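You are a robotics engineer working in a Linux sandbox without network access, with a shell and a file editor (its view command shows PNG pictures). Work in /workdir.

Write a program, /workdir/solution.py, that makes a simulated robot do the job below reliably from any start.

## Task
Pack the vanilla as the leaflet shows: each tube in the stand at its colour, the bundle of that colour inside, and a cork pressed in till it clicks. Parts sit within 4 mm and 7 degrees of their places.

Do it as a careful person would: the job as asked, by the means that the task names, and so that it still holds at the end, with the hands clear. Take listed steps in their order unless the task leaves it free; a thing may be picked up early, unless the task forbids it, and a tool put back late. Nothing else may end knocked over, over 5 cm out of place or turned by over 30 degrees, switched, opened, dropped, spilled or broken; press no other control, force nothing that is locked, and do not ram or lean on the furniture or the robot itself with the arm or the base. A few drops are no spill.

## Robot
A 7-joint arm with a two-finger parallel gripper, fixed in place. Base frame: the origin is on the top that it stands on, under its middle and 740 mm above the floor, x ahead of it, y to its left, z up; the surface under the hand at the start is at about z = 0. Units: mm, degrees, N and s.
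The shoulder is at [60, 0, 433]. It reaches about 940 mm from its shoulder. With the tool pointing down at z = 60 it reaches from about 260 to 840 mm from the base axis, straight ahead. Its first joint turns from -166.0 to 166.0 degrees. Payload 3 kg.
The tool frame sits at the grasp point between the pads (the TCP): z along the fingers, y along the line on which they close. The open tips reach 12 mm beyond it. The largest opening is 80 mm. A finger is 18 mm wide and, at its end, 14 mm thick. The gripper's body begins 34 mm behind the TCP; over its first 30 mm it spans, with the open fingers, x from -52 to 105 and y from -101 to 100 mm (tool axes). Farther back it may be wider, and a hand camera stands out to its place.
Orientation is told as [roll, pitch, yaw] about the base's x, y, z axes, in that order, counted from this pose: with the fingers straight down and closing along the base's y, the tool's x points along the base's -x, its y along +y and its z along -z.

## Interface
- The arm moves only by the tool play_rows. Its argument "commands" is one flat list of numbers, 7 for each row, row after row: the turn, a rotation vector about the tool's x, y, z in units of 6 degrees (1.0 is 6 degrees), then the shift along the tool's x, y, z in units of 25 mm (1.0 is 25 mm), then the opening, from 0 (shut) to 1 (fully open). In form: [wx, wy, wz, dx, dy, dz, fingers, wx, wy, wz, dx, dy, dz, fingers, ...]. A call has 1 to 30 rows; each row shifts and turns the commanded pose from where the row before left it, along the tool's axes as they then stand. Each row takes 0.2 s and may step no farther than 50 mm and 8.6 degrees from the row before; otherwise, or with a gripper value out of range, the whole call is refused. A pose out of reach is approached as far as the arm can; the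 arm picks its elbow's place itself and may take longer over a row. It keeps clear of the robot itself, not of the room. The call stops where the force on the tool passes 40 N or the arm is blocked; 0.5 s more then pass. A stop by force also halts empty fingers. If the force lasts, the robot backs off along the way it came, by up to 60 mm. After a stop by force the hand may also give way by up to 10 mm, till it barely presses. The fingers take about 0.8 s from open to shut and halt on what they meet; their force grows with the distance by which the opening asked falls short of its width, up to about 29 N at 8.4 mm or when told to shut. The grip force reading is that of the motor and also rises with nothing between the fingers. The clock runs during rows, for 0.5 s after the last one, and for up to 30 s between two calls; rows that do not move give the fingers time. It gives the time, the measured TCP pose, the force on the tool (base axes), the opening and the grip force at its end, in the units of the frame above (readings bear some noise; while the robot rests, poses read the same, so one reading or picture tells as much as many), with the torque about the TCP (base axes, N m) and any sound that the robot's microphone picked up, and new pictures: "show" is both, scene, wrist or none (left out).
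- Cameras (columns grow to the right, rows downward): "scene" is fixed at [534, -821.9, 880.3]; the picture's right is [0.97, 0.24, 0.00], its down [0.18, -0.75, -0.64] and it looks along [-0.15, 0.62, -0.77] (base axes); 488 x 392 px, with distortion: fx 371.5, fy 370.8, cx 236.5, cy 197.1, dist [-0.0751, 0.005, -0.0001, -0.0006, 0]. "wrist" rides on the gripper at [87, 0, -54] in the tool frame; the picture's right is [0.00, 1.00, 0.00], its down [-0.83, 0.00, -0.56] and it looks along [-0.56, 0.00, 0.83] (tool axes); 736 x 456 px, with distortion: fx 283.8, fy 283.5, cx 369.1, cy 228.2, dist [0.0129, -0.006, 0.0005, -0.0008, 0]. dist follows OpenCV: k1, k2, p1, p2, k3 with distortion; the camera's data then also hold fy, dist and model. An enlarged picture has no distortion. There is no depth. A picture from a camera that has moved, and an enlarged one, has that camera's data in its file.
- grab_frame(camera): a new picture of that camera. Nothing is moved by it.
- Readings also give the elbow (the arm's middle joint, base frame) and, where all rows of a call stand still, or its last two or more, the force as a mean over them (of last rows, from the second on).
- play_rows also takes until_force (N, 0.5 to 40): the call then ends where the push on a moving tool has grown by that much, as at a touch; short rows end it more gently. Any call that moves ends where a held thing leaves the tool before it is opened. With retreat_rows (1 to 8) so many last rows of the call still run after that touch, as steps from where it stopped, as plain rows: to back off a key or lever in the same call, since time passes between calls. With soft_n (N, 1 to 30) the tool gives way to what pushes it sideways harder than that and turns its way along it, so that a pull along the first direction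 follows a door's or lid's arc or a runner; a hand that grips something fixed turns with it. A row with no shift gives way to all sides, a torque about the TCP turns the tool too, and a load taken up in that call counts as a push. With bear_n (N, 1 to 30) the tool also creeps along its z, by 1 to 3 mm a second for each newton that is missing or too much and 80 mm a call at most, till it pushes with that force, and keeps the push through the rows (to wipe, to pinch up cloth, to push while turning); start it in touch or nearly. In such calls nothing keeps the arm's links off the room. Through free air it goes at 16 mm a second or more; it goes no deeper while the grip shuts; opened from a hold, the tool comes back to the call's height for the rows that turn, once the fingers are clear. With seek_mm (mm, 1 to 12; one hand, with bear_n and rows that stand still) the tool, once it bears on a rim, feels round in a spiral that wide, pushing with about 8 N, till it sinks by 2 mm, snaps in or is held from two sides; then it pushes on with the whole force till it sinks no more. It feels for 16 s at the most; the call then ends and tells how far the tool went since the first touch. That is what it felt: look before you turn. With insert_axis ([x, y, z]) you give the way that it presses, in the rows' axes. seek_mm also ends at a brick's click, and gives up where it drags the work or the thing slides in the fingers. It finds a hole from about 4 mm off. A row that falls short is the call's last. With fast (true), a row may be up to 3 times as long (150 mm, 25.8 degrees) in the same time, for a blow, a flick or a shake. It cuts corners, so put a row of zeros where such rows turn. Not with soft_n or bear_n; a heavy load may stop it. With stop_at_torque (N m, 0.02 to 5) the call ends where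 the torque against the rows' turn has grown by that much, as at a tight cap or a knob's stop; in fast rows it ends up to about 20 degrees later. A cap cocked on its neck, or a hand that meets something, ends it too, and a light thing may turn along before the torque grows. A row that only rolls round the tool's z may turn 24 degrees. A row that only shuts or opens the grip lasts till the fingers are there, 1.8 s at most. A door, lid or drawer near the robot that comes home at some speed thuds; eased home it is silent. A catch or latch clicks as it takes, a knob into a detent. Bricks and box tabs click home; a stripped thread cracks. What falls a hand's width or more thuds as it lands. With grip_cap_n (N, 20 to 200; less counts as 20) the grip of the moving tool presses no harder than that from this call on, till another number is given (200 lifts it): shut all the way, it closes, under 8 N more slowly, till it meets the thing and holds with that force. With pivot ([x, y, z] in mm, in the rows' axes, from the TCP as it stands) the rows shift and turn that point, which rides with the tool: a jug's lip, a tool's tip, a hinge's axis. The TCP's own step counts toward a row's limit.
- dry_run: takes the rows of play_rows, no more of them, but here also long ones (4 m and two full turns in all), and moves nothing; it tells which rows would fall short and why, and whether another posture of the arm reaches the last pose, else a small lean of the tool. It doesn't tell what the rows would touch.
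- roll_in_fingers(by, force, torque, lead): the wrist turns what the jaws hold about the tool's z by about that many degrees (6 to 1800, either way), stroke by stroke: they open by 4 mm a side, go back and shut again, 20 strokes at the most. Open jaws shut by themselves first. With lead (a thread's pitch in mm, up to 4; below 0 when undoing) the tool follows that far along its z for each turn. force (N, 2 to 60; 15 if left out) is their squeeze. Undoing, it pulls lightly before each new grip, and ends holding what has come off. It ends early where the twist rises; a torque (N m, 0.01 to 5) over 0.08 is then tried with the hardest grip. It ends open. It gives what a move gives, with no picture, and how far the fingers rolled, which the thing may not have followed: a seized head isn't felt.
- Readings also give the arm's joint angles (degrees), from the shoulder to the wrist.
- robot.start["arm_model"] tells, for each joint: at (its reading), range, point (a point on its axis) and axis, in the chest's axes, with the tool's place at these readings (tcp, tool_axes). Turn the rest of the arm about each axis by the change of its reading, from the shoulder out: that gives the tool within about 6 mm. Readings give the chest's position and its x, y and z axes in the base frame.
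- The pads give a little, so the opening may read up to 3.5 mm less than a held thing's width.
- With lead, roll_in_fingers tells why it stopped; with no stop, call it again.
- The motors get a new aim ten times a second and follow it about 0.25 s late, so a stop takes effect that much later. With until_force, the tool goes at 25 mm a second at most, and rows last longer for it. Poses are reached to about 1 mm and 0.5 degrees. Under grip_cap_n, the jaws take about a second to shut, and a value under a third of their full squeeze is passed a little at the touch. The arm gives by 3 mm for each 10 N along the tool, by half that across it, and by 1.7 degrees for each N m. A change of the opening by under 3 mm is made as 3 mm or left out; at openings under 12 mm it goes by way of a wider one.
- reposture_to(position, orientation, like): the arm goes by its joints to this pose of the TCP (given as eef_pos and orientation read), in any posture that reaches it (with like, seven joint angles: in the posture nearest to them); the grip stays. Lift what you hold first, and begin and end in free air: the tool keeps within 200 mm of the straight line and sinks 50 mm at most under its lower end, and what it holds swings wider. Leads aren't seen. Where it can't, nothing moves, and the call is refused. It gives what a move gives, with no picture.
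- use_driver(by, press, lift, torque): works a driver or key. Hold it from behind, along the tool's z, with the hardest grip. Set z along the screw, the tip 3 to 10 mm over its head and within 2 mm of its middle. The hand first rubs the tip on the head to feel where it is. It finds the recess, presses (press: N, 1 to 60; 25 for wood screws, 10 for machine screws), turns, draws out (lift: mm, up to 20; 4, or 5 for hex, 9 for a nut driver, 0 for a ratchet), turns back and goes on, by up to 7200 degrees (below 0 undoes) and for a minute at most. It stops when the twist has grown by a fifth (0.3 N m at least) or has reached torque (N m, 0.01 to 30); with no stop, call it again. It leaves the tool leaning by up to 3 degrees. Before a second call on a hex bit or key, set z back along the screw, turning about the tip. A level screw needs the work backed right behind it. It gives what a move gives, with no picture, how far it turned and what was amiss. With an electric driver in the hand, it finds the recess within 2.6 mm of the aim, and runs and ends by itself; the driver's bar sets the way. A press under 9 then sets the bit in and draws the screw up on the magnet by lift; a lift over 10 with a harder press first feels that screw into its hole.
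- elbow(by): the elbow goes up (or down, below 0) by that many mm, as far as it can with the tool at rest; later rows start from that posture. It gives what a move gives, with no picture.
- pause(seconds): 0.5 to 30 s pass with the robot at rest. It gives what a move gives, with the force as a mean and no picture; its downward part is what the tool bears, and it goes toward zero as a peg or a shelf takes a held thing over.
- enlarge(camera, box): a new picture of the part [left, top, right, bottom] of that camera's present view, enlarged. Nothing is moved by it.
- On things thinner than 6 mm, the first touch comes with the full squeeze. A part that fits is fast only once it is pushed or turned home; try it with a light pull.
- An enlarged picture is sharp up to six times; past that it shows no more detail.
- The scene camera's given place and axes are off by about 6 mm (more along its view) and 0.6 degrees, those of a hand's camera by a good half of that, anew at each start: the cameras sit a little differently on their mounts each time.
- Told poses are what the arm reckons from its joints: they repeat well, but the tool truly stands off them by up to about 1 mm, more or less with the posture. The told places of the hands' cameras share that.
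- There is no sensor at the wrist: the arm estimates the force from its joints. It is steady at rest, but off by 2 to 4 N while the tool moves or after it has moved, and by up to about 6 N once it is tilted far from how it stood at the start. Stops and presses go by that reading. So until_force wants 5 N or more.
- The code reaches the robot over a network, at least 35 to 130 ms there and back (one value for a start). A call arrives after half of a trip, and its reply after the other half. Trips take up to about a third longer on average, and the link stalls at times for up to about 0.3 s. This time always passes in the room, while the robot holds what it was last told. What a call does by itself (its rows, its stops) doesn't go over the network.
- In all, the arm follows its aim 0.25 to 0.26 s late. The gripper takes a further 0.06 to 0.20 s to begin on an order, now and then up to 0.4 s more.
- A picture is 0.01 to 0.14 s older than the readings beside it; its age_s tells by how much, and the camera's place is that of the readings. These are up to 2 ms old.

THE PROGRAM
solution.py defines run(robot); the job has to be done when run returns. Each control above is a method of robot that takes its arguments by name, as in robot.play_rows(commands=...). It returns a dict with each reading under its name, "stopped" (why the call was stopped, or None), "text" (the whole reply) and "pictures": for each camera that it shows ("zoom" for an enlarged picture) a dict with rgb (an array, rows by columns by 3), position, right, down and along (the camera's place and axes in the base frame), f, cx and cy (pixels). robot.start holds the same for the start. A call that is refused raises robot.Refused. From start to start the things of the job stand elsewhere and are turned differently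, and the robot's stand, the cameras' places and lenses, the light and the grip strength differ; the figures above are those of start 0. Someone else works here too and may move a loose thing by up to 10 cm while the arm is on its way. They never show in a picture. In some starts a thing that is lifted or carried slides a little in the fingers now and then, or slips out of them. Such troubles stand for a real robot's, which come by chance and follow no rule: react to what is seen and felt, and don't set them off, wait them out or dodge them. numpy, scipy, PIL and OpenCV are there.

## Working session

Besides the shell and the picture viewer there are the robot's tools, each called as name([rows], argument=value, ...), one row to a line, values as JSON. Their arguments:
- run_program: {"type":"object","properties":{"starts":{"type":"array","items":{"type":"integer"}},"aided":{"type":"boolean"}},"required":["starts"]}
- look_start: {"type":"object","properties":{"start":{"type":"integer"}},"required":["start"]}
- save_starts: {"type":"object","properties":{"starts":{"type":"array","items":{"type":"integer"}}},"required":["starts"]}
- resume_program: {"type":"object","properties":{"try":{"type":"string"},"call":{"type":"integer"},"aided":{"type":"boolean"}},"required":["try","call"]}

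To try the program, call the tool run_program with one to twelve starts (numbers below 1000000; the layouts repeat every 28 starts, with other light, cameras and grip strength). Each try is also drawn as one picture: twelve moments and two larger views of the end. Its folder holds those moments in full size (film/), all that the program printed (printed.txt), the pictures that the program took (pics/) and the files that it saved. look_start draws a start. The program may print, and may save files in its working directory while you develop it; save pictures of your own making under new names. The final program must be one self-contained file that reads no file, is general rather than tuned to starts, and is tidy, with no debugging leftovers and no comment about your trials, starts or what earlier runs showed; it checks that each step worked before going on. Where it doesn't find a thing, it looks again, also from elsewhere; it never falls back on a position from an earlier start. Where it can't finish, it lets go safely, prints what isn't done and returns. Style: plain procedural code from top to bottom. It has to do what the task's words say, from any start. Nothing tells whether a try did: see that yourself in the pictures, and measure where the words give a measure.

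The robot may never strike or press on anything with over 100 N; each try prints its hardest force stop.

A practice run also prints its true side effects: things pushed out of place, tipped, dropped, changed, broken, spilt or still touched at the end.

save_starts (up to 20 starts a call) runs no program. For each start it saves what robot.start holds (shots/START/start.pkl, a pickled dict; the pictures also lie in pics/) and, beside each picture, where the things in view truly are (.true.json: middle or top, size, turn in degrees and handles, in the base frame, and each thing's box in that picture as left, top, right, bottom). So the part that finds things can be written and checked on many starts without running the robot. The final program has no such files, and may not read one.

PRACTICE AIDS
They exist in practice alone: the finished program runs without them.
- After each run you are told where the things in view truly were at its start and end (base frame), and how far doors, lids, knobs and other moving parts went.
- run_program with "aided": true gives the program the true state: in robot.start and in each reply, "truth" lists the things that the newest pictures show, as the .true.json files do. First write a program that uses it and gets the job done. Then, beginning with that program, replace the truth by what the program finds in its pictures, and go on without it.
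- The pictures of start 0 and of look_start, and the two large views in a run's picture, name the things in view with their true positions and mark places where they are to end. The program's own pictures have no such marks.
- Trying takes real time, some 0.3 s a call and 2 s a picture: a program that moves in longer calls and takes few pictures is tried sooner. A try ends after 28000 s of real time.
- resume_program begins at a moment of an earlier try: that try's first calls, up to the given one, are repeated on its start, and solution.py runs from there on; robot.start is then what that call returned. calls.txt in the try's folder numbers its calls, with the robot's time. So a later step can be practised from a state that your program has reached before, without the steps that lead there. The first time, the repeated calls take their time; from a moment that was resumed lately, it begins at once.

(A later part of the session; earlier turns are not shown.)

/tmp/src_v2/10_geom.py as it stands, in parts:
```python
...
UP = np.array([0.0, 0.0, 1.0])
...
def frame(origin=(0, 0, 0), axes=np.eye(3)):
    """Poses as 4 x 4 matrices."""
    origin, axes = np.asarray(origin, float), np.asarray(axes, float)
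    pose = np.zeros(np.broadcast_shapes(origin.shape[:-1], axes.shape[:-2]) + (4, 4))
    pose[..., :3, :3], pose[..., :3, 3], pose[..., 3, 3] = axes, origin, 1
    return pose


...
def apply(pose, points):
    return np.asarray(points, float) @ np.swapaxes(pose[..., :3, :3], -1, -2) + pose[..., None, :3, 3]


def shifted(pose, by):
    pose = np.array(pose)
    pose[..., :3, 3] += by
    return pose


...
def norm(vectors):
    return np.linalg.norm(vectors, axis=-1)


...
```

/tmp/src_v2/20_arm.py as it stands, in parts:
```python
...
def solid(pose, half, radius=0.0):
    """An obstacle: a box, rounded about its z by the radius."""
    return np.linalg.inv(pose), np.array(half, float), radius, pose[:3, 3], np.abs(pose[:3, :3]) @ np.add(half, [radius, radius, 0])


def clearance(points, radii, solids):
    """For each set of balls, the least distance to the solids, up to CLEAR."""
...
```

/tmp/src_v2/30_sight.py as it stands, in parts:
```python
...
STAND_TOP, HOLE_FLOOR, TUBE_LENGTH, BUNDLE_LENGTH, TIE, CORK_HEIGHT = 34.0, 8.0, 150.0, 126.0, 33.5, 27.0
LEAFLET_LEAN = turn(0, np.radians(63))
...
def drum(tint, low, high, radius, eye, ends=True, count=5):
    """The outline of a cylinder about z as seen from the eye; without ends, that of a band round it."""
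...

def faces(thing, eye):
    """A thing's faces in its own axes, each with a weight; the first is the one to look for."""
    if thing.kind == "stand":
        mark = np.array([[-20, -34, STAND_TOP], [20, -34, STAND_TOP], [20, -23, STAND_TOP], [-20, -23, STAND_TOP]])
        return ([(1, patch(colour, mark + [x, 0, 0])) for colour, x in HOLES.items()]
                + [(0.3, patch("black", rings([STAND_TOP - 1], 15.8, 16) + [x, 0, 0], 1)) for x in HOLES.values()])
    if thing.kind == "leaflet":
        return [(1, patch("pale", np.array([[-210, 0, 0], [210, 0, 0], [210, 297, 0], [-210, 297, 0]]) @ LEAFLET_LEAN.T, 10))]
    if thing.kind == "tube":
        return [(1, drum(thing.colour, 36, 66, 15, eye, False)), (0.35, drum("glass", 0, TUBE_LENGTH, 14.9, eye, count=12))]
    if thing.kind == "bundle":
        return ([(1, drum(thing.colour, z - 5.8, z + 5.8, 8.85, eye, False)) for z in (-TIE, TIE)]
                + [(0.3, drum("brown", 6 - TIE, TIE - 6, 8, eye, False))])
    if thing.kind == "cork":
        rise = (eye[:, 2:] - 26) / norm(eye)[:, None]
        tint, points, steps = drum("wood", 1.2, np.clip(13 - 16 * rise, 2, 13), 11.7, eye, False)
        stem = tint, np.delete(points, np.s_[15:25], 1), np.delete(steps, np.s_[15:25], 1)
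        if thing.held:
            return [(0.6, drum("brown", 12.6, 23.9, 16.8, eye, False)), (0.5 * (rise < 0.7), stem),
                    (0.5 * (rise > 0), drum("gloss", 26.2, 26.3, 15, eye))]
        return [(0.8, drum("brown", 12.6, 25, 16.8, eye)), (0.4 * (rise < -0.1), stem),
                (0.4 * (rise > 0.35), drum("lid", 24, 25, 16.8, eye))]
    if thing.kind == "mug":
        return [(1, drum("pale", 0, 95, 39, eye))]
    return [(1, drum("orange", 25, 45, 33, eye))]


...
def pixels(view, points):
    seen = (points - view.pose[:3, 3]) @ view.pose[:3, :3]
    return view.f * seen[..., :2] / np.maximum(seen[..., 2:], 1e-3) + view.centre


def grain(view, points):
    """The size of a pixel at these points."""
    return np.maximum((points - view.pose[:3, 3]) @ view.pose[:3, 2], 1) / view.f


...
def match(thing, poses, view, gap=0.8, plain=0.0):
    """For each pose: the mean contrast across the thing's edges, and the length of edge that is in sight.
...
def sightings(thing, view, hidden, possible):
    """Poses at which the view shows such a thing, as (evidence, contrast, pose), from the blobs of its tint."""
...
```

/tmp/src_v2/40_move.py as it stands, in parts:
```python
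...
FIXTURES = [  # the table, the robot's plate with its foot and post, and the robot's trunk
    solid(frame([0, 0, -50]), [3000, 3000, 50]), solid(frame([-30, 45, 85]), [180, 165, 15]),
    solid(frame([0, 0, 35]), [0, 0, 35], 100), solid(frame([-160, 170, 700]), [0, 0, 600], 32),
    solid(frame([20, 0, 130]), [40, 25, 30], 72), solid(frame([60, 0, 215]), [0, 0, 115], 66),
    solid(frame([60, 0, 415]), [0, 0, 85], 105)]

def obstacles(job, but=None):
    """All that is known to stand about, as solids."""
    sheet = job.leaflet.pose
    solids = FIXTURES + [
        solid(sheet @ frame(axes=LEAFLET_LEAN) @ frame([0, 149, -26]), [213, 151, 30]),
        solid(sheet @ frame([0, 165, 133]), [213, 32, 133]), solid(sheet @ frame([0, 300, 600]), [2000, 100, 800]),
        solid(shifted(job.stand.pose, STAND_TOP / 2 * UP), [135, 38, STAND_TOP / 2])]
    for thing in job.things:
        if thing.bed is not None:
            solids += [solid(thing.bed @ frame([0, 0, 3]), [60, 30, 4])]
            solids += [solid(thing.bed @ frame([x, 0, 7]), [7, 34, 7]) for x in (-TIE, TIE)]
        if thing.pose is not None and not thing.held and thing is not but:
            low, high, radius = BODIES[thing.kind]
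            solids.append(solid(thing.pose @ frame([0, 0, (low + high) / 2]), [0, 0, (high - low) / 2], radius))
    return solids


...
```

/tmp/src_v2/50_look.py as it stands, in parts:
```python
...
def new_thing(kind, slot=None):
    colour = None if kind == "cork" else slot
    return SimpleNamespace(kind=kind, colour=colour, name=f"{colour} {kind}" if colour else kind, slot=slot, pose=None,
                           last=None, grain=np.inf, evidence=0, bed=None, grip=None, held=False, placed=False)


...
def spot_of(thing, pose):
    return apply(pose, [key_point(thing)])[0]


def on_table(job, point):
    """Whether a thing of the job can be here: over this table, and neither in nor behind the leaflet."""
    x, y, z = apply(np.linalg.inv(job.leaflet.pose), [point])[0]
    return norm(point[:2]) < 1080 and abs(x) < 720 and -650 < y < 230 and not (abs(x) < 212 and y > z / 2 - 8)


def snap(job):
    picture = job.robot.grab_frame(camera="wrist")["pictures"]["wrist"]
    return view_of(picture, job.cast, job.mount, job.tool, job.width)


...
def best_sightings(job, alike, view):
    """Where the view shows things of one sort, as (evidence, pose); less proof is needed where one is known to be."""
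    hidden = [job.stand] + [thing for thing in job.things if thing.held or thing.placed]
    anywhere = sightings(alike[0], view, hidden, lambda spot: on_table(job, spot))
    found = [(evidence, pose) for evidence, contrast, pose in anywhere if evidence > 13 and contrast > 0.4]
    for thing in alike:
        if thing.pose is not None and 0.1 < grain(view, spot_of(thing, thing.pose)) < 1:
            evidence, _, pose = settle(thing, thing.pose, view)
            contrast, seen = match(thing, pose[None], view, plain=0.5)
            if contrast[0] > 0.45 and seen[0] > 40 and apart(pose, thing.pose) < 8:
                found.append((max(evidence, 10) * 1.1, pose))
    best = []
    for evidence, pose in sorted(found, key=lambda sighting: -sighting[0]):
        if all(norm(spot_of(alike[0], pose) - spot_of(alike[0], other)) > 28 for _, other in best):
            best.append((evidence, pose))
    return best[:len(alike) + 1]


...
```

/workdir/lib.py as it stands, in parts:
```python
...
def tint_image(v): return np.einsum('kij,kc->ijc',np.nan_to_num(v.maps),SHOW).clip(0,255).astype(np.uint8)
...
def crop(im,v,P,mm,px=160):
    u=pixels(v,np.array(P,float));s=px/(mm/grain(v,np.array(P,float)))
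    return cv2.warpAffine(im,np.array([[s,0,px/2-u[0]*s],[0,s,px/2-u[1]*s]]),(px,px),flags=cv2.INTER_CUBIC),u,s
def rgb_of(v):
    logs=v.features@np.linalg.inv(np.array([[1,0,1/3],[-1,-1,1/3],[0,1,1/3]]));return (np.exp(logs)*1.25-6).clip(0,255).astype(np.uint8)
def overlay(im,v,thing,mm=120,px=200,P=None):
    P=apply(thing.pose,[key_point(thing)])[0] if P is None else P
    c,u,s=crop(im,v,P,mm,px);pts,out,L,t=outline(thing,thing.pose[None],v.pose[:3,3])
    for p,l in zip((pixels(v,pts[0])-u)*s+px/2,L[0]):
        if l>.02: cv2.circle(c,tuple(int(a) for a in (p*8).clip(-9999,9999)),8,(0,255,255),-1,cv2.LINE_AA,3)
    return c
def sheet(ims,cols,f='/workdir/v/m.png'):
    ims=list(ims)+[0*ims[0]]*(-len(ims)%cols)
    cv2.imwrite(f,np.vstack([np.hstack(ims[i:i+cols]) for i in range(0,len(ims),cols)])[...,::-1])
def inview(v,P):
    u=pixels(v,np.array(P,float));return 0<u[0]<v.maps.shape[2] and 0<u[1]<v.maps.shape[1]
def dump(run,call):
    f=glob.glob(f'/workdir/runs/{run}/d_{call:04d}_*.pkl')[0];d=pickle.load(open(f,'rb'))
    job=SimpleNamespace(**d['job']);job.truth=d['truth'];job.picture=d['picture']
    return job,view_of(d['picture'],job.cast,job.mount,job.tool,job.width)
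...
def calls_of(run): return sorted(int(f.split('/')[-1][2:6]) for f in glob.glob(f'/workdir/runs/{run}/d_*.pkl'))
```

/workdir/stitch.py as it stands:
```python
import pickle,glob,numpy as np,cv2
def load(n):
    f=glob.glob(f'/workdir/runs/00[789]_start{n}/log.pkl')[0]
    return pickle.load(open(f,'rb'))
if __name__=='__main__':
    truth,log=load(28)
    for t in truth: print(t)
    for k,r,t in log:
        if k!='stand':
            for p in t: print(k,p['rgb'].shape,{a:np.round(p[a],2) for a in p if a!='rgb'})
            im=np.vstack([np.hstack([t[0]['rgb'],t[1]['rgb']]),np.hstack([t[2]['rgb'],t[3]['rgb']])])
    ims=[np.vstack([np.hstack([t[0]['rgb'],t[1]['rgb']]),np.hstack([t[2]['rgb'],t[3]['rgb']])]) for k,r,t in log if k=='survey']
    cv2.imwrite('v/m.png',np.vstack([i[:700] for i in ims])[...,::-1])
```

```bash
cd /workdir; grep -n "" runs/016_start1/trace.txt | grep -E 'notice|RAISED|pack|seated|heard' | awk -F: '$1>340' | cut -c1-250 | sed 's/stand@\[[^]]*\]; //' | head -120
```

```text
341:[ 616.8 c343]          notice  orange@[637.0, -858.0, 36.0] (0.4s)
344:[ 619.8 c346]          notice  orange@[596.0, -844.0, 36.0] (0.3s)
347:[ 623.0 c349]          notice  mug@[128.0, -1032.0, 48.0]; orange@[604.0, -845.0, 36.0] e[-6.2, 4.1, 1.0] (0.3s)
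350:[ 631.8 c355]          notice  cork@[128.0, -453.0, 14.0]; cork@[228.0, -390.0, 14.0] (1.2s)
353:[ 636.0 c358]          notice  cork@[228.0, -390.0, 14.0] (1.3s)
356:[ 644.3 c363]          notice  cork@[128.0, -453.0, 14.0]; cork@[567.0, -704.0, 16.0] e[340.4, -315.0, 2.6] (1.2s)
359:[ 660.2 c371]        notice  stand@[194.0, -234.0, 17.0] (0.5s)
362:[ 665.0 c375]        notice  orange@[605.0, -839.0, 36.0] e[-4.8, 10.1, 1.0] (0.2s)
366:[ 667.5 c378]          notice  mug@[136.0, -1003.0, 48.0]; orange@[604.0, -841.0, 36.0] e[-6.2, 7.8, 1.0] (0.4s)
369:[ 670.9 c381]          notice  orange@[606.0, -842.0, 36.0] e[-3.5, 6.8, 1.0] (0.6s)
372:[ 676.7 c385]          notice  cork@[128.0, -453.0, 14.0]; cork@[228.0, -390.0, 14.0] (1.7s)
375:[ 684.6 c389]          notice  orange@[601.0, -843.0, 36.0] (0.3s)
378:[ 691.8 c394]          notice  cork@[228.0, -390.0, 14.0] (1.4s)
381:[ 699.2 c398]          notice  cork@[228.0, -390.0, 14.0]; cork@[128.0, -453.0, 14.0]; orange@[636.0, -855.0, 36.0] (1.2s)
384:[ 704.9 c402]          notice  cork@[126.0, -454.0, 14.0]; cork@[228.0, -390.0, 14.0] (0.7s)
387:[ 715.4 c408]          notice  stand@[194.0, -234.0, 17.0] (0.5s)
390:[ 720.9 c412]          notice  cork@[228.0, -390.0, 14.0] (1.1s)
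393:[ 727.5 c416]          notice  mug@[580.0, 158.0, 48.0] e[-10.2, -12.3, 0.5] (1.1s)
396:[ 734.2 c420]          notice  cork@[126.0, -454.0, 14.0]; cork@[567.0, -703.0, 16.0] e[339.6, -313.8, 2.6] (1.8s)
399:[ 748.0 c427]        notice  orange@[596.0, -836.0, 36.0] e[-14.4, 12.6, 1.0] (0.3s)
402:[ 751.4 c430]        notice  stand@[194.0, -234.0, 17.0] (0.3s)
406:[ 754.6 c433]          notice  orange@[596.0, -836.0, 36.0] e[-14.4, 12.6, 1.0] (0.3s)
409:[ 758.0 c436]          notice  orange@[605.0, -848.0, 36.0] e[-4.7, 0.9, 1.0] (0.5s)
412:[ 763.8 c440]          notice  cork@[129.0, -454.0, 14.0]; cork@[228.0, -390.0, 14.0] (1.9s)
415:[ 770.4 c444]          notice  orange@[603.0, -843.0, 36.0] e[-7.5, 5.9, 1.0] (0.2s)
418:[ 778.0 c449]          notice  cork@[228.0, -390.0, 14.0] (0.8s)
421:[ 783.5 c452]          notice  cork@[228.0, -390.0, 14.0]; cork@[126.0, -454.0, 13.0]; orange@[631.0, -854.0, 36.0] (1.5s)
424:[ 789.5 c456]          notice  cork@[127.0, -453.0, 13.0]; orange@[641.0, -858.0, 36.0] (0.6s)
427:[ 797.4 c460]          notice  mug@[580.0, 158.0, 48.0] e[-10.2, -12.3, 0.5] (0.2s)
430:[ 802.8 c464]          notice  cork@[228.0, -390.0, 14.0]; cork@[128.0, -453.0, 14.0] (0.8s)
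433:[ 808.5 c468]          notice  mug@[580.0, 158.0, 48.0] e[-9.8, -11.7, 0.5] (0.6s)
436:[ 814.3 c472]          notice  cork@[128.0, -453.0, 14.0]; cork@[567.0, -704.0, 16.0] e[339.9, -314.6, 2.6] (1.5s)
439:[ 828.0 c479]        notice  orange@[596.0, -840.0, 36.0] e[-13.7, 9.2, 1.0] (0.3s)
442:[ 832.5 c483]        notice  stand@[194.0, -234.0, 17.0] (0.2s)
446:[ 834.9 c486]          notice  orange@[596.0, -840.0, 36.0] e[-13.7, 9.2, 1.0] (0.2s)
449:[ 838.1 c489]          notice  orange@[596.0, -840.0, 36.0] e[-13.7, 9.2, 1.0] (0.5s)
452:[ 843.7 c493]          notice  cork@[228.0, -390.0, 14.0]; cork@[128.0, -453.0, 14.0] (1.7s)
455:[ 850.0 c497]          notice  orange@[596.0, -840.0, 36.0] e[-13.7, 9.2, 1.0] (0.2s)
458:[ 855.9 c501]          notice  cork@[228.0, -390.0, 14.0] (1.4s)
461:[ 860.4 c504]          notice  cork@[129.0, -454.0, 14.0] (1.0s)
464:[ 866.2 c508]          notice  cork@[65.0, -635.0, 14.0] (0.3s)
467:[ 869.5 c511]        notice  cork@[65.0, -629.0, 14.0] e[0.4, 6.2, 0.5] (0.3s)
472:[ 874.8 c515]      notice  stand@[194.0, -234.0, 17.0] (0.4s)
473:[ 874.8 c515]    take cork RAISED RuntimeError("the cork isn't where it was")
480:[ 882.9 c520]        notice  stand@[194.0, -234.0, 17.0] (0.4s)
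483:[ 892.0 c526]        notice  cork@[129.0, -454.0, 14.0]; cork@[198.0, 258.0, 14.0] e[99.2, 467.9, -145.5]; cork@[319.0, 257.0, 14.0] e[220.5, 467.0, -145.5] (1.8s)
488:[ 908.6 c534]      notice  stand@[194.0, -234.0, 17.0] (0.7s)
489:[ 908.6 c534]    take cork RAISED RuntimeError("the cork isn't where it was")
496:[ 917.5 c539]        notice  stand@[194.0, -234.0, 17.0] (0.2s)
499:[ 928.7 c546]        notice  mug@[580.0, 158.0, 48.0] e[-9.8, -11.7, 0.5] (1.4s)
503:[ 932.5 c549]          notice  cork@[129.0, -454.0, 14.0]; mug@[580.0, 158.0, 48.0] (1.1s)
506:[ 946.0 c557]          notice  cork@[226.0, -390.0, 14.0]; mug@[579.0, 157.0, 48.0] e[-10.9, -12.8, 0.5] (1.2s)
509:[ 951.8 c561]        notice  cork@[227.0, -388.0, 14.0]; cork@[128.0, -453.0, 14.0] (1.0s)
514:[ 956.6 c565]      notice  cork@[227.0, -388.0, 14.0]; cork@[128.0, -453.0, 14.0] (0.9s)
525:[ 975.6 c575]         !play_rows stopped: stopped in row 10: the force on the tool changed by as much as was asked; the commanded pose now lies on the row's line, as far along as the tool got heard: None F [-0.8, -0.5, 1.6] pos [162.5, -226.4, 17
535:[ 991.3 c585]         !play_rows stopped: stopped in row 9: the force on the tool changed by as much as was asked; the commanded pose now lies on the row's line, as far along as the tool got heard: None F [-0.5, 0.5, 1.2] pos [162.2, -226.3, 186.
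537:[ 995.5 c589]         !play_rows stopped: None heard: snap F [-0.2, 0.7, 23.2] pos [162.3, -226.8, 184.8] w 0.0
542:[1004.1 c595]      notice  stand@[194.0, -234.0, 17.0] (0.6s)
543:[1004.1 c595]      shows_seated cork True (0.0s)
544:[1004.1 c595]  pack cork
549:[1012.5 c600]        notice  cork@[585.0, -821.0, 16.0] e[520.3, -185.5, 2.6] (0.8s)
552:[1017.2 c603]        notice  stand@[194.0, -234.0, 17.0] (0.3s)
556:[1020.1 c606]          notice  stand@[194.0, -234.0, 17.0] (1.4s)
559:[1024.3 c609]          notice  cork@[130.0, -452.0, 16.0] e[1.7, 2.0, 2.6]; cork@[571.0, -708.0, 16.0] e[443.1, -253.8, 2.6] (2.0s)
562:[1034.5 c614]        notice  cork@[128.0, -454.0, 14.0]; cork@[334.0, 250.0, 14.0] e[171.4, 477.1, -145.5] (1.1s)
567:[1039.7 c618]      notice  cork@[128.0, -453.0, 14.0] (0.7s)
571:[1048.6 c622]         !play_rows stopped: stopped in row 8: the held thing left the tool; the commanded pose is now the measured one heard: None F [-0.9, 0.5, -0.7] pos [128.4, -453.1, 85.4] w 0.0
572:[1048.6 c622]      glide  RAISED RuntimeError('the cork slipped out of the fingers')
573:[1048.6 c622]    take cork RAISED RuntimeError('the cork slipped out of the fingers')
581:[1056.0 c627]          notice  cork@[128.0, -453.0, 14.0]; orange@[636.0, -860.0, 36.0] (1.3s)
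584:[1059.9 c630]        notice  cork@[129.0, -452.0, 14.0] (0.9s)
589:[1065.0 c634]      notice  cork@[129.0, -452.0, 14.0] (1.0s)
600:[1085.0 c644]         !play_rows stopped: stopped in row 11: the force on the tool changed by as much as was asked; the commanded pose now lies on the row's line, as far along as the tool got heard: None F [-1.5, -0.5, 2.1] pos [226.4, -242.8, 17
610:[1095.7 c652]         !play_rows stopped: stopped in row 10: the force on the tool changed by as much as was asked; the commanded pose now lies on the row's line, as far along as the tool got heard: None F [-1.5, -0.8, 1.9] pos [227.2, -243.5, 18
612:[1099.8 c656]         !play_rows stopped: None heard: snap F [-2.9, 1.3, 21.6] pos [227.6, -244.7, 184.6] w 0.0
617:[1106.1 c661]      notice  stand@[194.0, -234.0, 17.0] (0.7s)
618:[1106.1 c661]      shows_seated cork True (0.0s)
619:[1106.1 c661]  pack cork
624:[1114.1 c666]        notice  stand@[194.0, -234.0, 17.0] (0.6s)
627:[1125.9 c673]        notice  stand@[194.0, -234.0, 17.0] (1.2s)
631:[1129.5 c676]          notice  cork@[547.0, -680.0, 16.0] e[482.0, -45.3, 2.6]; mug@[579.0, 157.0, 48.0] (1.4s)
634:[1145.4 c684]        notice  stand@[194.0, -234.0, 17.0] (0.1s)
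637:[1151.0 c689]        notice  orange@[605.0, -843.0, 36.0] e[-4.9, 6.4, 1.0] (0.6s)
641:[1155.0 c692]          notice  orange@[604.0, -842.0, 36.0] e[-6.1, 7.1, 1.0] (0.3s)
644:[1158.6 c695]          notice  orange@[605.0, -844.0, 36.0] e[-4.7, 5.5, 1.0] (0.5s)
647:[1164.5 c699]          notice  orange@[605.0, -844.0, 36.0] (0.7s)
650:[1169.9 c703]          notice  orange@[596.0, -844.0, 36.0] (0.2s)
653:[1175.6 c707]          notice  stand@[194.0, -234.0, 17.0] (1.5s)
656:[1180.1 c710]          notice  orange@[596.0, -844.0, 36.0] (1.1s)
659:[1185.5 c714]          notice  orange@[636.0, -856.0, 36.0] (0.5s)
662:[1191.4 c718]          notice  stand@[194.0, -234.0, 17.0] (0.2s)
665:[1197.8 c722]          notice  stand@[194.0, -234.0, 17.0] (0.8s)
668:[1204.1 c726]          notice  stand@[194.0, -234.0, 17.0] (0.8s)
671:[1210.2 c730]          notice  cork@[567.0, -703.0, 16.0] e[502.1, -68.1, 2.6] (1.6s)
674:[1223.6 c737]        notice  orange@[596.0, -836.0, 36.0] e[-14.4, 13.0, 1.0] (0.3s)
677:[1226.9 c740]        notice  orange@[596.0, -836.0, 36.0] e[-14.4, 13.0, 1.0] (0.1s)
681:[1229.8 c743]          notice  orange@[596.0, -836.0, 36.0] e[-14.4, 13.0, 1.0] (0.3s)
684:[1233.3 c746]          notice  orange@[596.0, -836.0, 36.0] e[-14.4, 13.0, 1.0] (0.4s)
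687:[1238.7 c750]          notice  stand@[194.0, -234.0, 17.0] (1.0s)
690:[1245.1 c754]          notice  orange@[604.0, -844.0, 36.0] e[-5.7, 4.6, 1.0] (0.2s)
693:[1251.3 c758]          notice  stand@[194.0, -234.0, 17.0] (1.2s)
696:[1255.7 c761]          notice  stand@[194.0, -234.0, 17.0] (0.5s)
699:[1261.1 c765]          notice  stand@[194.0, -234.0, 17.0] (0.2s)
702:[1269.4 c770]          notice  mug@[582.0, 156.0, 48.0] e[-8.0, -13.8, 0.5] (0.9s)
705:[1281.3 c777]          notice  stand@[194.0, -234.0, 17.0] (1.0s)
708:[1286.7 c781]          notice  mug@[579.0, 157.0, 48.0] e[-10.8, -12.8, 0.5] (0.8s)
711:[1292.0 c785]          notice  stand@[194.0, -234.0, 17.0] (1.8s)
714:[1308.2 c794]          notice  orange@[604.0, -844.0, 36.0] e[-5.7, 4.6, 1.0] (0.4s)
717:[1314.0 c798]          notice  orange@[604.0, -844.0, 36.0] e[-5.7, 4.6, 1.0] (0.2s)
720:[1317.5 c801]          notice  orange@[604.0, -844.0, 36.0] (0.8s)
723:[1322.6 c805]          notice  orange@[604.0, -844.0, 36.0] (0.3s)
726:[1329.4 c809]          notice  stand@[194.0, -235.0, 17.0] (1.2s)
729:[1335.4 c812]          notice  orange@[604.0, -844.0, 36.0] (1.0s)
732:[1340.9 c816]          notice  orange@[580.0, -841.0, 36.0] (0.4s)
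735:[1346.8 c820]          notice  stand@[194.0, -235.0, 17.0] (0.5s)
738:[1355.7 c825]          notice  orange@[571.0, -820.0, 36.0] (1.3s)
741:[1369.4 c833]          notice  stand@[194.0, -235.0, 17.0] (1.0s)
744:[1382.9 c841]          notice  cork@[600.0, -700.0, 16.0] e[534.6, -65.2, 2.6] (0.2s)
747:[1398.6 c850]        notice  orange@[599.0, -837.0, 36.0] e[-10.5, 11.9, 1.0] (0.2s)
750:[1401.5 c853]        notice  stand@[194.0, -235.0, 17.0] (0.2s)
```

```bash
cd /workdir; grep -n "" runs/016_start8/trace.txt | grep -E 'cork|RAISED' | awk -F: '$1>50 && $1<364' | cut -c1-330 | sed 's/stand@\[[^]]*\]; //' | tail -32
```

```text
91:[ 196.9 c106]        notice  blue bundle@[299.0, -554.0, 22.0] e[1.3, -5.1, 0.0]; blue tube@[260.0, 93.0, 75.0]; cork@[167.0, -663.0, 13.0] e[4.9, 1.6, 0.5]; green tube@[317.0, -85.0, 75.0]; red bundle@[307.0, -613.0, 22.0] e[1.1, -13.1, 0.0]; yellow bundle@[292.0, -502.0, 22.0] e[1.7, -4.6, 0.0];
116:[ 233.3 c126]      notice  cork@[170.0, -209.0, 14.0] e[1.3, -2.2, 0.5]; green tube@[317.0, -85.0, 75.0] (1.6s)
128:[ 250.5 c137]      notice  cork@[171.0, -208.0, 14.0] e[2.1, -1.2, 0.5]; green tube@[316.0, -85.0, 75.0]; red bundle@[240.0, -601.0, 22.0] e[-66.0, -1.3, 0.0] (2.6s)
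149:[ 285.5 c157]      notice  cork@[171.0, -208.0, 14.0] e[2.1, -1.2, 0.5] (2.1s)
156:[ 293.3 c161]        notice  blue bundle@[366.0, -554.0, 22.0] e[68.2, -5.5, 0.0]; blue tube@[261.0, 94.0, 75.0]; cork@[99.0, -382.0, 16.0] e[2.2, -2.1, -0.4]; yellow bundle@[355.0, -505.0, 22.0] e[65.4, -7.8, 0.0] (2.0s)
181:[ 340.5 c187]      notice  cork@[171.0, -208.0, 14.0] e[2.1, -1.2, 0.5] (1.3s)
188:[ 345.1 c190]        notice  blue bundle@[299.0, -549.0, 22.0]; cork@[-18.0, -500.0, 14.0]; cork@[171.0, -208.0, 14.0] e[2.1, -1.2, 0.5]; cork@[158.0, -661.0, 16.0] e[-3.5, 4.5, 2.6]; green bundle@[315.0, -651.0, 22.0]; red bundle@[307.0, -600.0, 22.0]; yellow bundle@[290.0, -497.0, 22.0] (5.9s)
210:[ 399.8 c217]      notice  cork@[171.0, -208.0, 14.0] e[2.1, -1.2, 0.5]; cork@[99.0, -383.0, 16.0] e[2.1, -3.1, -0.4]; cork@[564.0, 398.0, 16.0] e[394.6, 605.3, 2.6] (1.3s)
214:[ 408.0 c222]      notice  cork@[158.0, -661.0, 16.0] e[-3.5, 4.5, 2.6]; cork@[171.0, -208.0, 14.0] e[1.6, -1.1, 0.5]; cork@[98.0, -381.0, 16.0]; yellow bundle@[290.0, -498.0, 22.0] (2.9s)
243:[ 464.4 c251]      notice  cork@[171.0, -208.0, 14.0] e[1.6, -1.1, 0.5] (1.6s)
272:[ 518.3 c280]      notice  cork@[170.0, -209.0, 14.0] e[0.6, -2.3, 0.5] (1.2s)
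301:[ 569.1 c309]      notice  cork@[170.0, -209.0, 14.0] e[0.6, -2.3, 0.5]; mug@[587.0, 258.0, 48.0] (1.5s)
303:[ 569.1 c309]  pack cork
304:[ 569.1 c309]    take cork
305:[ 569.1 c309]      find cork
308:[ 573.3 c312]        notice  cork@[170.0, -209.0, 14.0] e[1.2, -1.8, 0.5] (1.4s)
309:[ 573.3 c312]      plan_move cork cost 4.1 final True grip [0.0, 0.0, 25.0] lean [0.0, -30.0, 0.0] open 56 q [-72.0, 26.0, 3.0, 156.0, 26.0, 28.0, -179.0] (0.7s)
313:[ 579.1 c316]      notice  cork@[170.0, -209.0, 14.0] e[1.2, -1.6, 0.5] (0.8s)
318:[ 587.8 c320]    put cork
319:[ 587.8 c320]      hover cork
322:[ 593.8 c325]        measure_load cork True cork@[283.0, -171.0, 202.0] e[2.2, -1.4, 0.5] grip [1.2, 0.3, 24.2] rot [0.0, -28.5, -0.0] axis [0.016, -0.024, 1.0] (0.5s)
327:[ 599.3 c328]      measure_load cork True cork@[282.0, -171.0, 161.0] e[2.2, -1.5, 0.4] grip [1.2, 0.3, 24.1] rot [0.1, -28.5, -0.0] axis [0.003, -0.002, 1.0] (0.4s)
330:[ 602.7 c330]    press cork
342:[ 621.7 c344]      shows_seated cork True (0.0s)
343:[ 621.7 c344]  pack cork
344:[ 621.7 c344]    take cork
345:[ 621.7 c344]      find cork
351:[ 640.0 c356]        notice  cork@[98.0, -381.0, 16.0]; mug@[583.0, 255.0, 48.0] e[-7.1, -14.7, 0.5] (2.3s)
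355:[ 645.5 c359]          notice  cork@[534.0, -569.0, 16.0] e[371.5, 95.6, 2.6]; mug@[583.0, 255.0, 48.0] e[-7.1, -14.7, 0.5] (0.4s)
361:[ 665.6 c372]        notice  cork@[511.0, 363.0, 14.0] e[229.9, 534.8, -145.5]; cork@[673.0, 365.0, 14.0] e[392.0, 536.8, -145.5]; cork@[508.0, 395.0, 13.0] e[226.8, 567.2, -145.5]; orange@[607.0, -747.0, 36.0] e[-2.6, 2.3, 1.0] (1.5s)
362:[ 665.6 c372]      plan_move cork RAISED RuntimeError("the hand can't get at the cork")
363:[ 665.6 c372]    take cork RAISED RuntimeError("the hand can't get at the cork")
```

```bash
cd /workdir; export OMP_NUM_THREADS=1 OPENBLAS_NUM_THREADS=1; python3 - <<'E'
from lib import *
run='016_start1';P=[65,-635,14]
ims=[]
for c in [c for c in calls_of(run) if c>330]:
    job,v=dump(run,c)
    if inview(v,P) and grain(v,np.array(P,float))<2.2 and grain(v,np.array(P,float))>0.1:
        a=crop(rgb_of(v),v,P,100,150)[0].copy();b=crop(tint_image(v),v,P,100,150)[0]
        cv2.putText(a,f'{c} {grain(v,np.array(P,float)):.1f}',(2,12),0,.45,(255,255,0),1)
        ims.append(np.vstack([a,b]))
print(len(ims), [t for t in job.truth if 'cork' in t['name']])
sheet(ims[:30],10)
E
```

```text
27 [{'name': 'cork stopper', 'centre': [65.0, -635.0, 13.0], 'size': [34.0, 34.0, 27.0], 'yaw': 21.0, 'tilt': 180, 'foot_top_z': [0.0, 27.0]}, {'name': 'cork stopper', 'centre': [227.0, -244.0, 159.0], 'size': [34.0, 34.0, 27.0], 'yaw': -113.0, 'tilt': 0, 'foot_top_z': [146.0, 173.0]}, {'name': 'cork stopper', 'centre': [163.0, -227.0, 159.0], 'size': [34.0, 34.0, 27.0], 'yaw': -177.0, 'tilt': 0, 'foot_top_z': [146.0, 173.0]}, {'name': 'cork stopper', 'centre': [99.0, -210.0, 159.0], 'size': [34.0, 34.0, 27.0], 'yaw': -47.0, 'tilt': 0, 'foot_top_z': [146.0, 173.0]}]
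```

View /workdir/v/m.png

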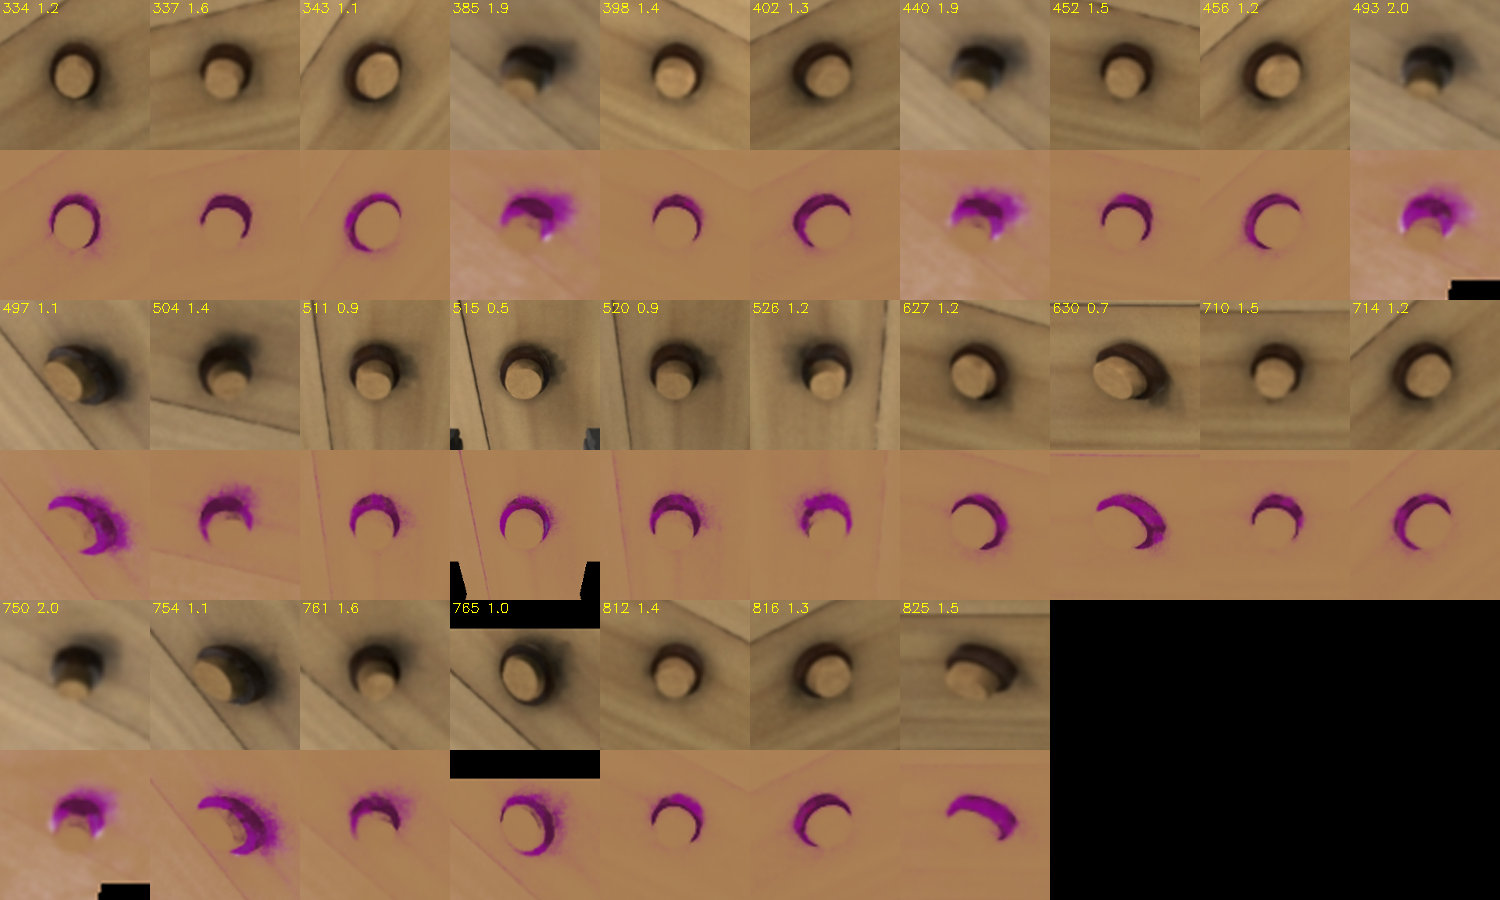

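```bash
cd /workdir; for r in runs/016_*; do echo $r $(stat -c %y $r/d_0027* $r/d_002[0-9]* 2>/dev/null | head -1 | cut -c12-19) $(stat -c %y $r/trace.txt | cut -c12-19) $(stat -c %y $r/film.png | cut -c12-19) $(tail -1 $r/trace.txt); done; ls runs/01[3-6]*/d_* | wc -l; du -sh runs; df -h /workdir | tail -1; cat tsurvey.py | head -60; cat stitch.py
```

```text
runs/016_start1 15:31:41 16:06:29 00:00:00 [1401.5 c853] end pictures 158 cpu 257
runs/016_start19 15:30:44 15:52:00 00:00:00 [ 718.8 c427] end pictures 61 cpu 159
runs/016_start4 15:31:26 15:53:40 00:00:00 [ 766.1 c449] end pictures 67 cpu 179
runs/016_start5 15:31:28 15:59:38 00:00:00 [ 996.4 c459] end pictures 68 cpu 426
runs/016_start6 15:30:38 15:51:47 00:00:00 [ 707.2 c405] end pictures 59 cpu 153
runs/016_start7 15:30:30 15:50:47 00:00:00 [ 690.8 c416] end pictures 60 cpu 137
runs/016_start8 15:31:37 15:54:48 00:00:00 [ 875.7 c414] end pictures 57 cpu 261
runs/016_start9 15:30:51 15:52:41 00:00:00 [ 767.2 c458] end pictures 65 cpu 157
838
2.1G	runs
/dev/vda        252G  3.5G   78G   5% /
from lib import *
def one(n):
    log=load(n)[1];truth=layout(n);out=f'{n} '
    cast,mount,res=pickle.load(open(f'/tmp/cal{n}.pkl','rb'))
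    V=[view_of(stitched(t),cast,mount,tool_of(r),80) for k,r,t in log if k=='survey']
    stand=Thing('stand',None,res['stand']);t0=time.time()
    s=sorted([x for v in V for x in sightings(Thing('leaflet'),v,[],lambda p:norm(p[:2]-stand.pose[:2,3])<700)],key=lambda x:-x[0])
    L=s[0][2];inv=np.linalg.inv(L)
    def ok(p):
        x,y,z=apply(inv,[p])[0];return norm(p[:2])<1150 and y<260 and abs(x)<700 and not(abs(x)<215 and y>z*.5-10)
    for kind,name in (('bundle','tied'),('tube','label')):
        out+=f' |{kind[0]}'
        for col in COLOURS:
            t=[t for t in truth if name in t['name'] and col in t['name']][0]
            s=sorted([x for v in V for x in sightings(Thing(kind,col),v,[stand],ok)],key=lambda x:-x[0])
            e=[norm(apply(x[2],[[0,0,75*(kind=='tube')]])[0]-t['centre']) for x in s];bad=[x[0] for x,d in zip(s,e) if d>40]
            out+=(f" {s[0][0]:.0f}/{s[0][1]*100:.0f}/{e[0]:.0f}"+(f"({bad[0]:.0f})" if bad and bad[0]>0 else '')) if s else ' NONE'
    s=sorted([x for v in V for x in sightings(Thing('cork'),v,[stand],ok)],key=lambda x:-x[0]);got=[]
    C=np.array([t['centre'] for t in truth if 'cork' in t['name']]);out+=' |c'
    for x in s:
        p=apply(x[2],[[0,0,13.5]])[0]
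        if all(norm(p-g)>25 for g in got) and len(got)<5: got.append(p);out+=f" {x[0]:.0f}/{x[1]*100:.0f}/{norm(C-p).min():.0f}"+('' if x[2][2,2]>.9 else 'X')
    return out+f' {time.time()-t0:.0f}s'
from multiprocessing import Pool
with Pool(2) as p:
    for o in p.imap(one,[int(a) for a in sys.argv[1:]] or N): print(o)
import pickle,glob,numpy as np,cv2
def load(n):
    f=glob.glob(f'/workdir/runs/00[789]_start{n}/log.pkl')[0]
    return pickle.load(open(f,'rb'))
if __name__=='__main__':
    truth,log=load(28)
    for t in truth: print(t)
    for k,r,t in log:
        if k!='stand':
            for p in t: print(k,p['rgb'].shape,{a:np.round(p[a],2) for a in p if a!='rgb'})
            im=np.vstack([np.hstack([t[0]['rgb'],t[1]['rgb']]),np.hstack([t[2]['rgb'],t[3]['rgb']])])
    ims=[np.vstack([np.hstack([t[0]['rgb'],t[1]['rgb']]),np.hstack([t[2]['rgb'],t[3]['rgb']])]) for k,r,t in log if k=='survey']
    cv2.imwrite('v/m.png',np.vstack([i[:700] for i in ims])[...,::-1])
```

```bash
cd /workdir; cp -r src /tmp/src_v3; python3 - <<'E'
import re
p='src/30_sight.py';s=open(p).read()
s=s.replace('''def faces(thing, eye):''','''def crosses(points, eye, low, high, radius):
    """Whether the lines of sight through these points pass through a cylinder about z."""
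    eye, way = eye[:, None], points - eye[:, None]
    ends = np.sort([(z - eye[..., 2]) / (way[..., 2] + 1e-9) for z in (low, high)], 0)
    nearest = np.clip(-(way * eye)[..., :2].sum(-1) / (norm(way[..., :2]) ** 2 + 1e-9), *ends)
    return norm((eye + nearest[..., None] * way)[..., :2]) < radius


def cork_faces(held, eye):
    """A cork's dark head, less what its stem hides, with that stem and the head's top."""
    rise = (eye[:, 2:] - 26) / norm(eye)[:, None]
    tint, points, steps = drum("wood", 1.2, np.clip(13 - 16 * rise, 2, 13), 11.7, eye, False)
    stem = tint, np.delete(points, np.s_[15:25], 1), np.delete(steps, np.s_[15:25], 1)
    if held:
        return [(0.6, drum("brown", 12.6, 23.9, 16.8, eye, False)), (0.5 * (rise < 0.7), stem),
                (0.5 * (rise > 0), drum("gloss", 26.2, 26.3, 15, eye))]
    head, below = drum("brown", 12.6, 25, 16.8, eye), eye[:, 2:] < 12
    _, points, steps = drum("wood", 0.5, 12.6, 11.7, eye)
    return [(0.8 * ~(below & crosses(head[1], eye, 0.5, 12.6, 13)), head),
            (0.8 * (below & crosses(points, eye, 12.6, 25, 14.5)), ("brown", points, -steps)),
            (0.4 * (rise > 0.35), drum("lid", 24, 25, 16.8, eye))]


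def faces(thing, eye):''')
a=s.index('        rise = (eye[:, 2:] - 26) / norm(eye)[:, None]\n        tint, points');b=s.index('    if thing.kind == "mug":')
s=s[:a]+'        return cork_faces(thing.held, eye)\n'+s[b:]
open(p,'w').write(s)
p='src/40_move.py';s=open(p).read()
a=s.index('def obstacles');b=s.index('    for thing in job.things:')
s=s[:a]+'''def furniture(job):
    """The fixtures, the leaflet with its prop, the wall behind it and the stand, as solids."""
    sheet = job.leaflet.pose
    return FIXTURES + [
        solid(sheet @ frame(axes=LEAFLET_LEAN) @ frame([0, 149, -26]), [213, 151, 30]),
        solid(sheet @ frame([0, 165, 133]), [213, 32, 133]), solid(sheet @ frame([0, 300, 600]), [2000, 100, 800]),
        solid(shifted(job.stand.pose, STAND_TOP / 2 * UP), [135, 38, STAND_TOP / 2])]


def obstacles(job, but=None):
    """All that is known to stand about, as solids."""
    solids = furniture(job)
'''+s[b:]
open(p,'w').write(s)
p='src/50_look.py';s=open(p).read()
a=s.index('def on_table');b=s.index('def snap')
s=s[:a]+'''def in_sight(job, view, spot):
    """Whether a thing at this spot would be over this table, and show in the view with no furniture in between."""
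    x, y, _ = apply(np.linalg.inv(job.leaflet.pose), [spot])[0]
    inside = np.abs(pixels(view, spot) - view.centre) < view.centre
    line = np.linspace(spot, view.pose[:3, 3], 80)
    return (norm(spot[:2]) < 1080 and abs(x) < 720 and y > -650 and inside.all() and grain(view, spot) < 2.4
            and clearance(line, 0.0, furniture(job)) > 0)


'''+s[b:]
s=s.replace('on_table(job, spot))','in_sight(job, view, spot))')
open(p,'w').write(s)
E
cat > tcork.py <<'E'
from lib import *
def one(a):
    run,c=a;job,v=dump(run,c)
    if not hasattr(job,'cast') or job.leaflet.pose is None or any(t.held for t in job.things): return [],[]
    T=[t for t in job.truth if 'cork' in t['name'] and t['centre'][2]<60]
    C=np.array([t['centre'] for t in T]+[[9e3,0,0]],float);th=new_thing('cork')
    hidden=[job.stand]+[t for t in job.things if t.placed]
    S=sightings(th,v,hidden,lambda p:in_sight(job,v,p));out=[];got=[];im=None
    for ev,con,pose in S:
        p=apply(pose,[[0,0,13.5]])[0]
        if ev<5 or any(norm(p-g)<28 for g in got): continue
        got.append(p);d=norm(C-p);k=d.argmin();th.pose=pose
        im=rgb_of(v) if im is None else im
        out.append(dict(run=run,c=c,ev=ev,con=con,pose=pose,d=d[k],tilt=T[k]['tilt'] if d[k]<25 else None,grain=grain(v,p),plain=match(th,pose[None],v,plain=1)[0][0],seen=match(th,pose[None],v)[1][0],im=overlay(im,v,th,90,120),raw=crop(im,v,spot_of(th,pose),90,120)[0]))
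    missed=[]
    for t in T:
        p=np.array(t['centre'],float)
        if in_sight(job,v,p+[0,0,5]) and not any(o['ev']>13 and o['con']>.4 and norm(apply(o['pose'],[[0,0,13.5]])[0]-p)<25 for o in out):
            im=rgb_of(v) if im is None else im
            missed.append(dict(run=run,c=c,tilt=t['tilt'],grain=grain(v,p),raw=crop(im,v,p,90,120)[0]))
    return out,missed
if __name__=='__main__':
    from multiprocessing import Pool
    runs=[r.split('/')[-1] for a in sys.argv[1:] for r in sorted(glob.glob('runs/'+a))]
    with Pool(2) as p: R=p.map(one,[(r,c) for r in runs for c in calls_of(r)[3:]],4)
    O=sum((r[0] for r in R),[]);M=sum((r[1] for r in R),[]);pickle.dump((O,M),open('/tmp/cork.pkl','wb'))
    ok=[o for o in O if o['ev']>13 and o['con']>.4]
    wrong=[o for o in ok if o['tilt'] is not None and abs(np.degrees(np.arccos(np.clip(o['pose'][2,2],-1,1)))-o['tilt'])>20]
    print('accepted',len(ok),'false',sum(o['tilt'] is None for o in ok),'wrong rest',len(wrong),'missed',len(M))
E
export OMP_NUM_THREADS=1 OPENBLAS_NUM_THREADS=1; time timeout 550 python3 tcork.py '016_*'
```

```text
accepted 347 false 11 wrong rest 10 missed 178
real	3m22.706s
user	6m26.439s
sys	0m11.608s
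```

```bash
cd /workdir; cat > scork.py <<'E'
from lib import *
O,M=pickle.load(open('/tmp/cork.pkl','rb'))
ok=[o for o in O if o['ev']>13 and o['con']>.4]
tl=lambda o:np.degrees(np.arccos(np.clip(o['pose'][2,2],-1,1)))
def lab(im,*t):
    im=im.copy()
    for k,x in enumerate(t): cv2.putText(im,x,(1,10+105*k),0,.36,(255,255,0),1)
    return im
bad=[o for o in ok if o['tilt'] is None]+[o for o in ok if o['tilt'] is not None and abs(tl(o)-o['tilt'])>20]
ims=[lab(o['im'],f"{o['run'][9:]}/{o['c']} g{o['grain']:.1f} {o['tilt']}",f"{o['ev']:.0f} {o['con']:.2f} {o['plain']:.2f} t{tl(o):.0f}") for o in bad][:36]
ims+=[0*ims[0]]*(-len(ims)%12)
M=sorted(M,key=lambda m:m['grain'])
ims+=[lab(m['raw'],f"{m['run'][9:]}/{m['c']} g{m['grain']:.1f} {m['tilt']}") for m in M[:60]]
sheet(ims,12)
print(np.percentile([m['grain'] for m in M],[10,25,50,75,90]))
good=[o for o in ok if o['tilt'] is not None and abs(tl(o)-o['tilt'])<=20]
for k in 'ev con plain d grain'.split(): print(k,np.round(np.percentile([o[k] for o in good],[1,5,25,50,75,95]),2))
E
python3 scork.py
```

```text
[0.6110505  0.91482767 1.37204867 1.77299828 2.04136439]
ev [13.35 14.77 19.41 25.22 32.94 40.55]
con [0.41 0.43 0.48 0.52 0.59 0.67]
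plain [0.71 0.75 0.82 0.86 0.9  0.94]
d [0.53 0.63 0.98 1.42 2.14 3.28]
grain [0.5  0.52 0.88 1.1  1.39 1.89]
```

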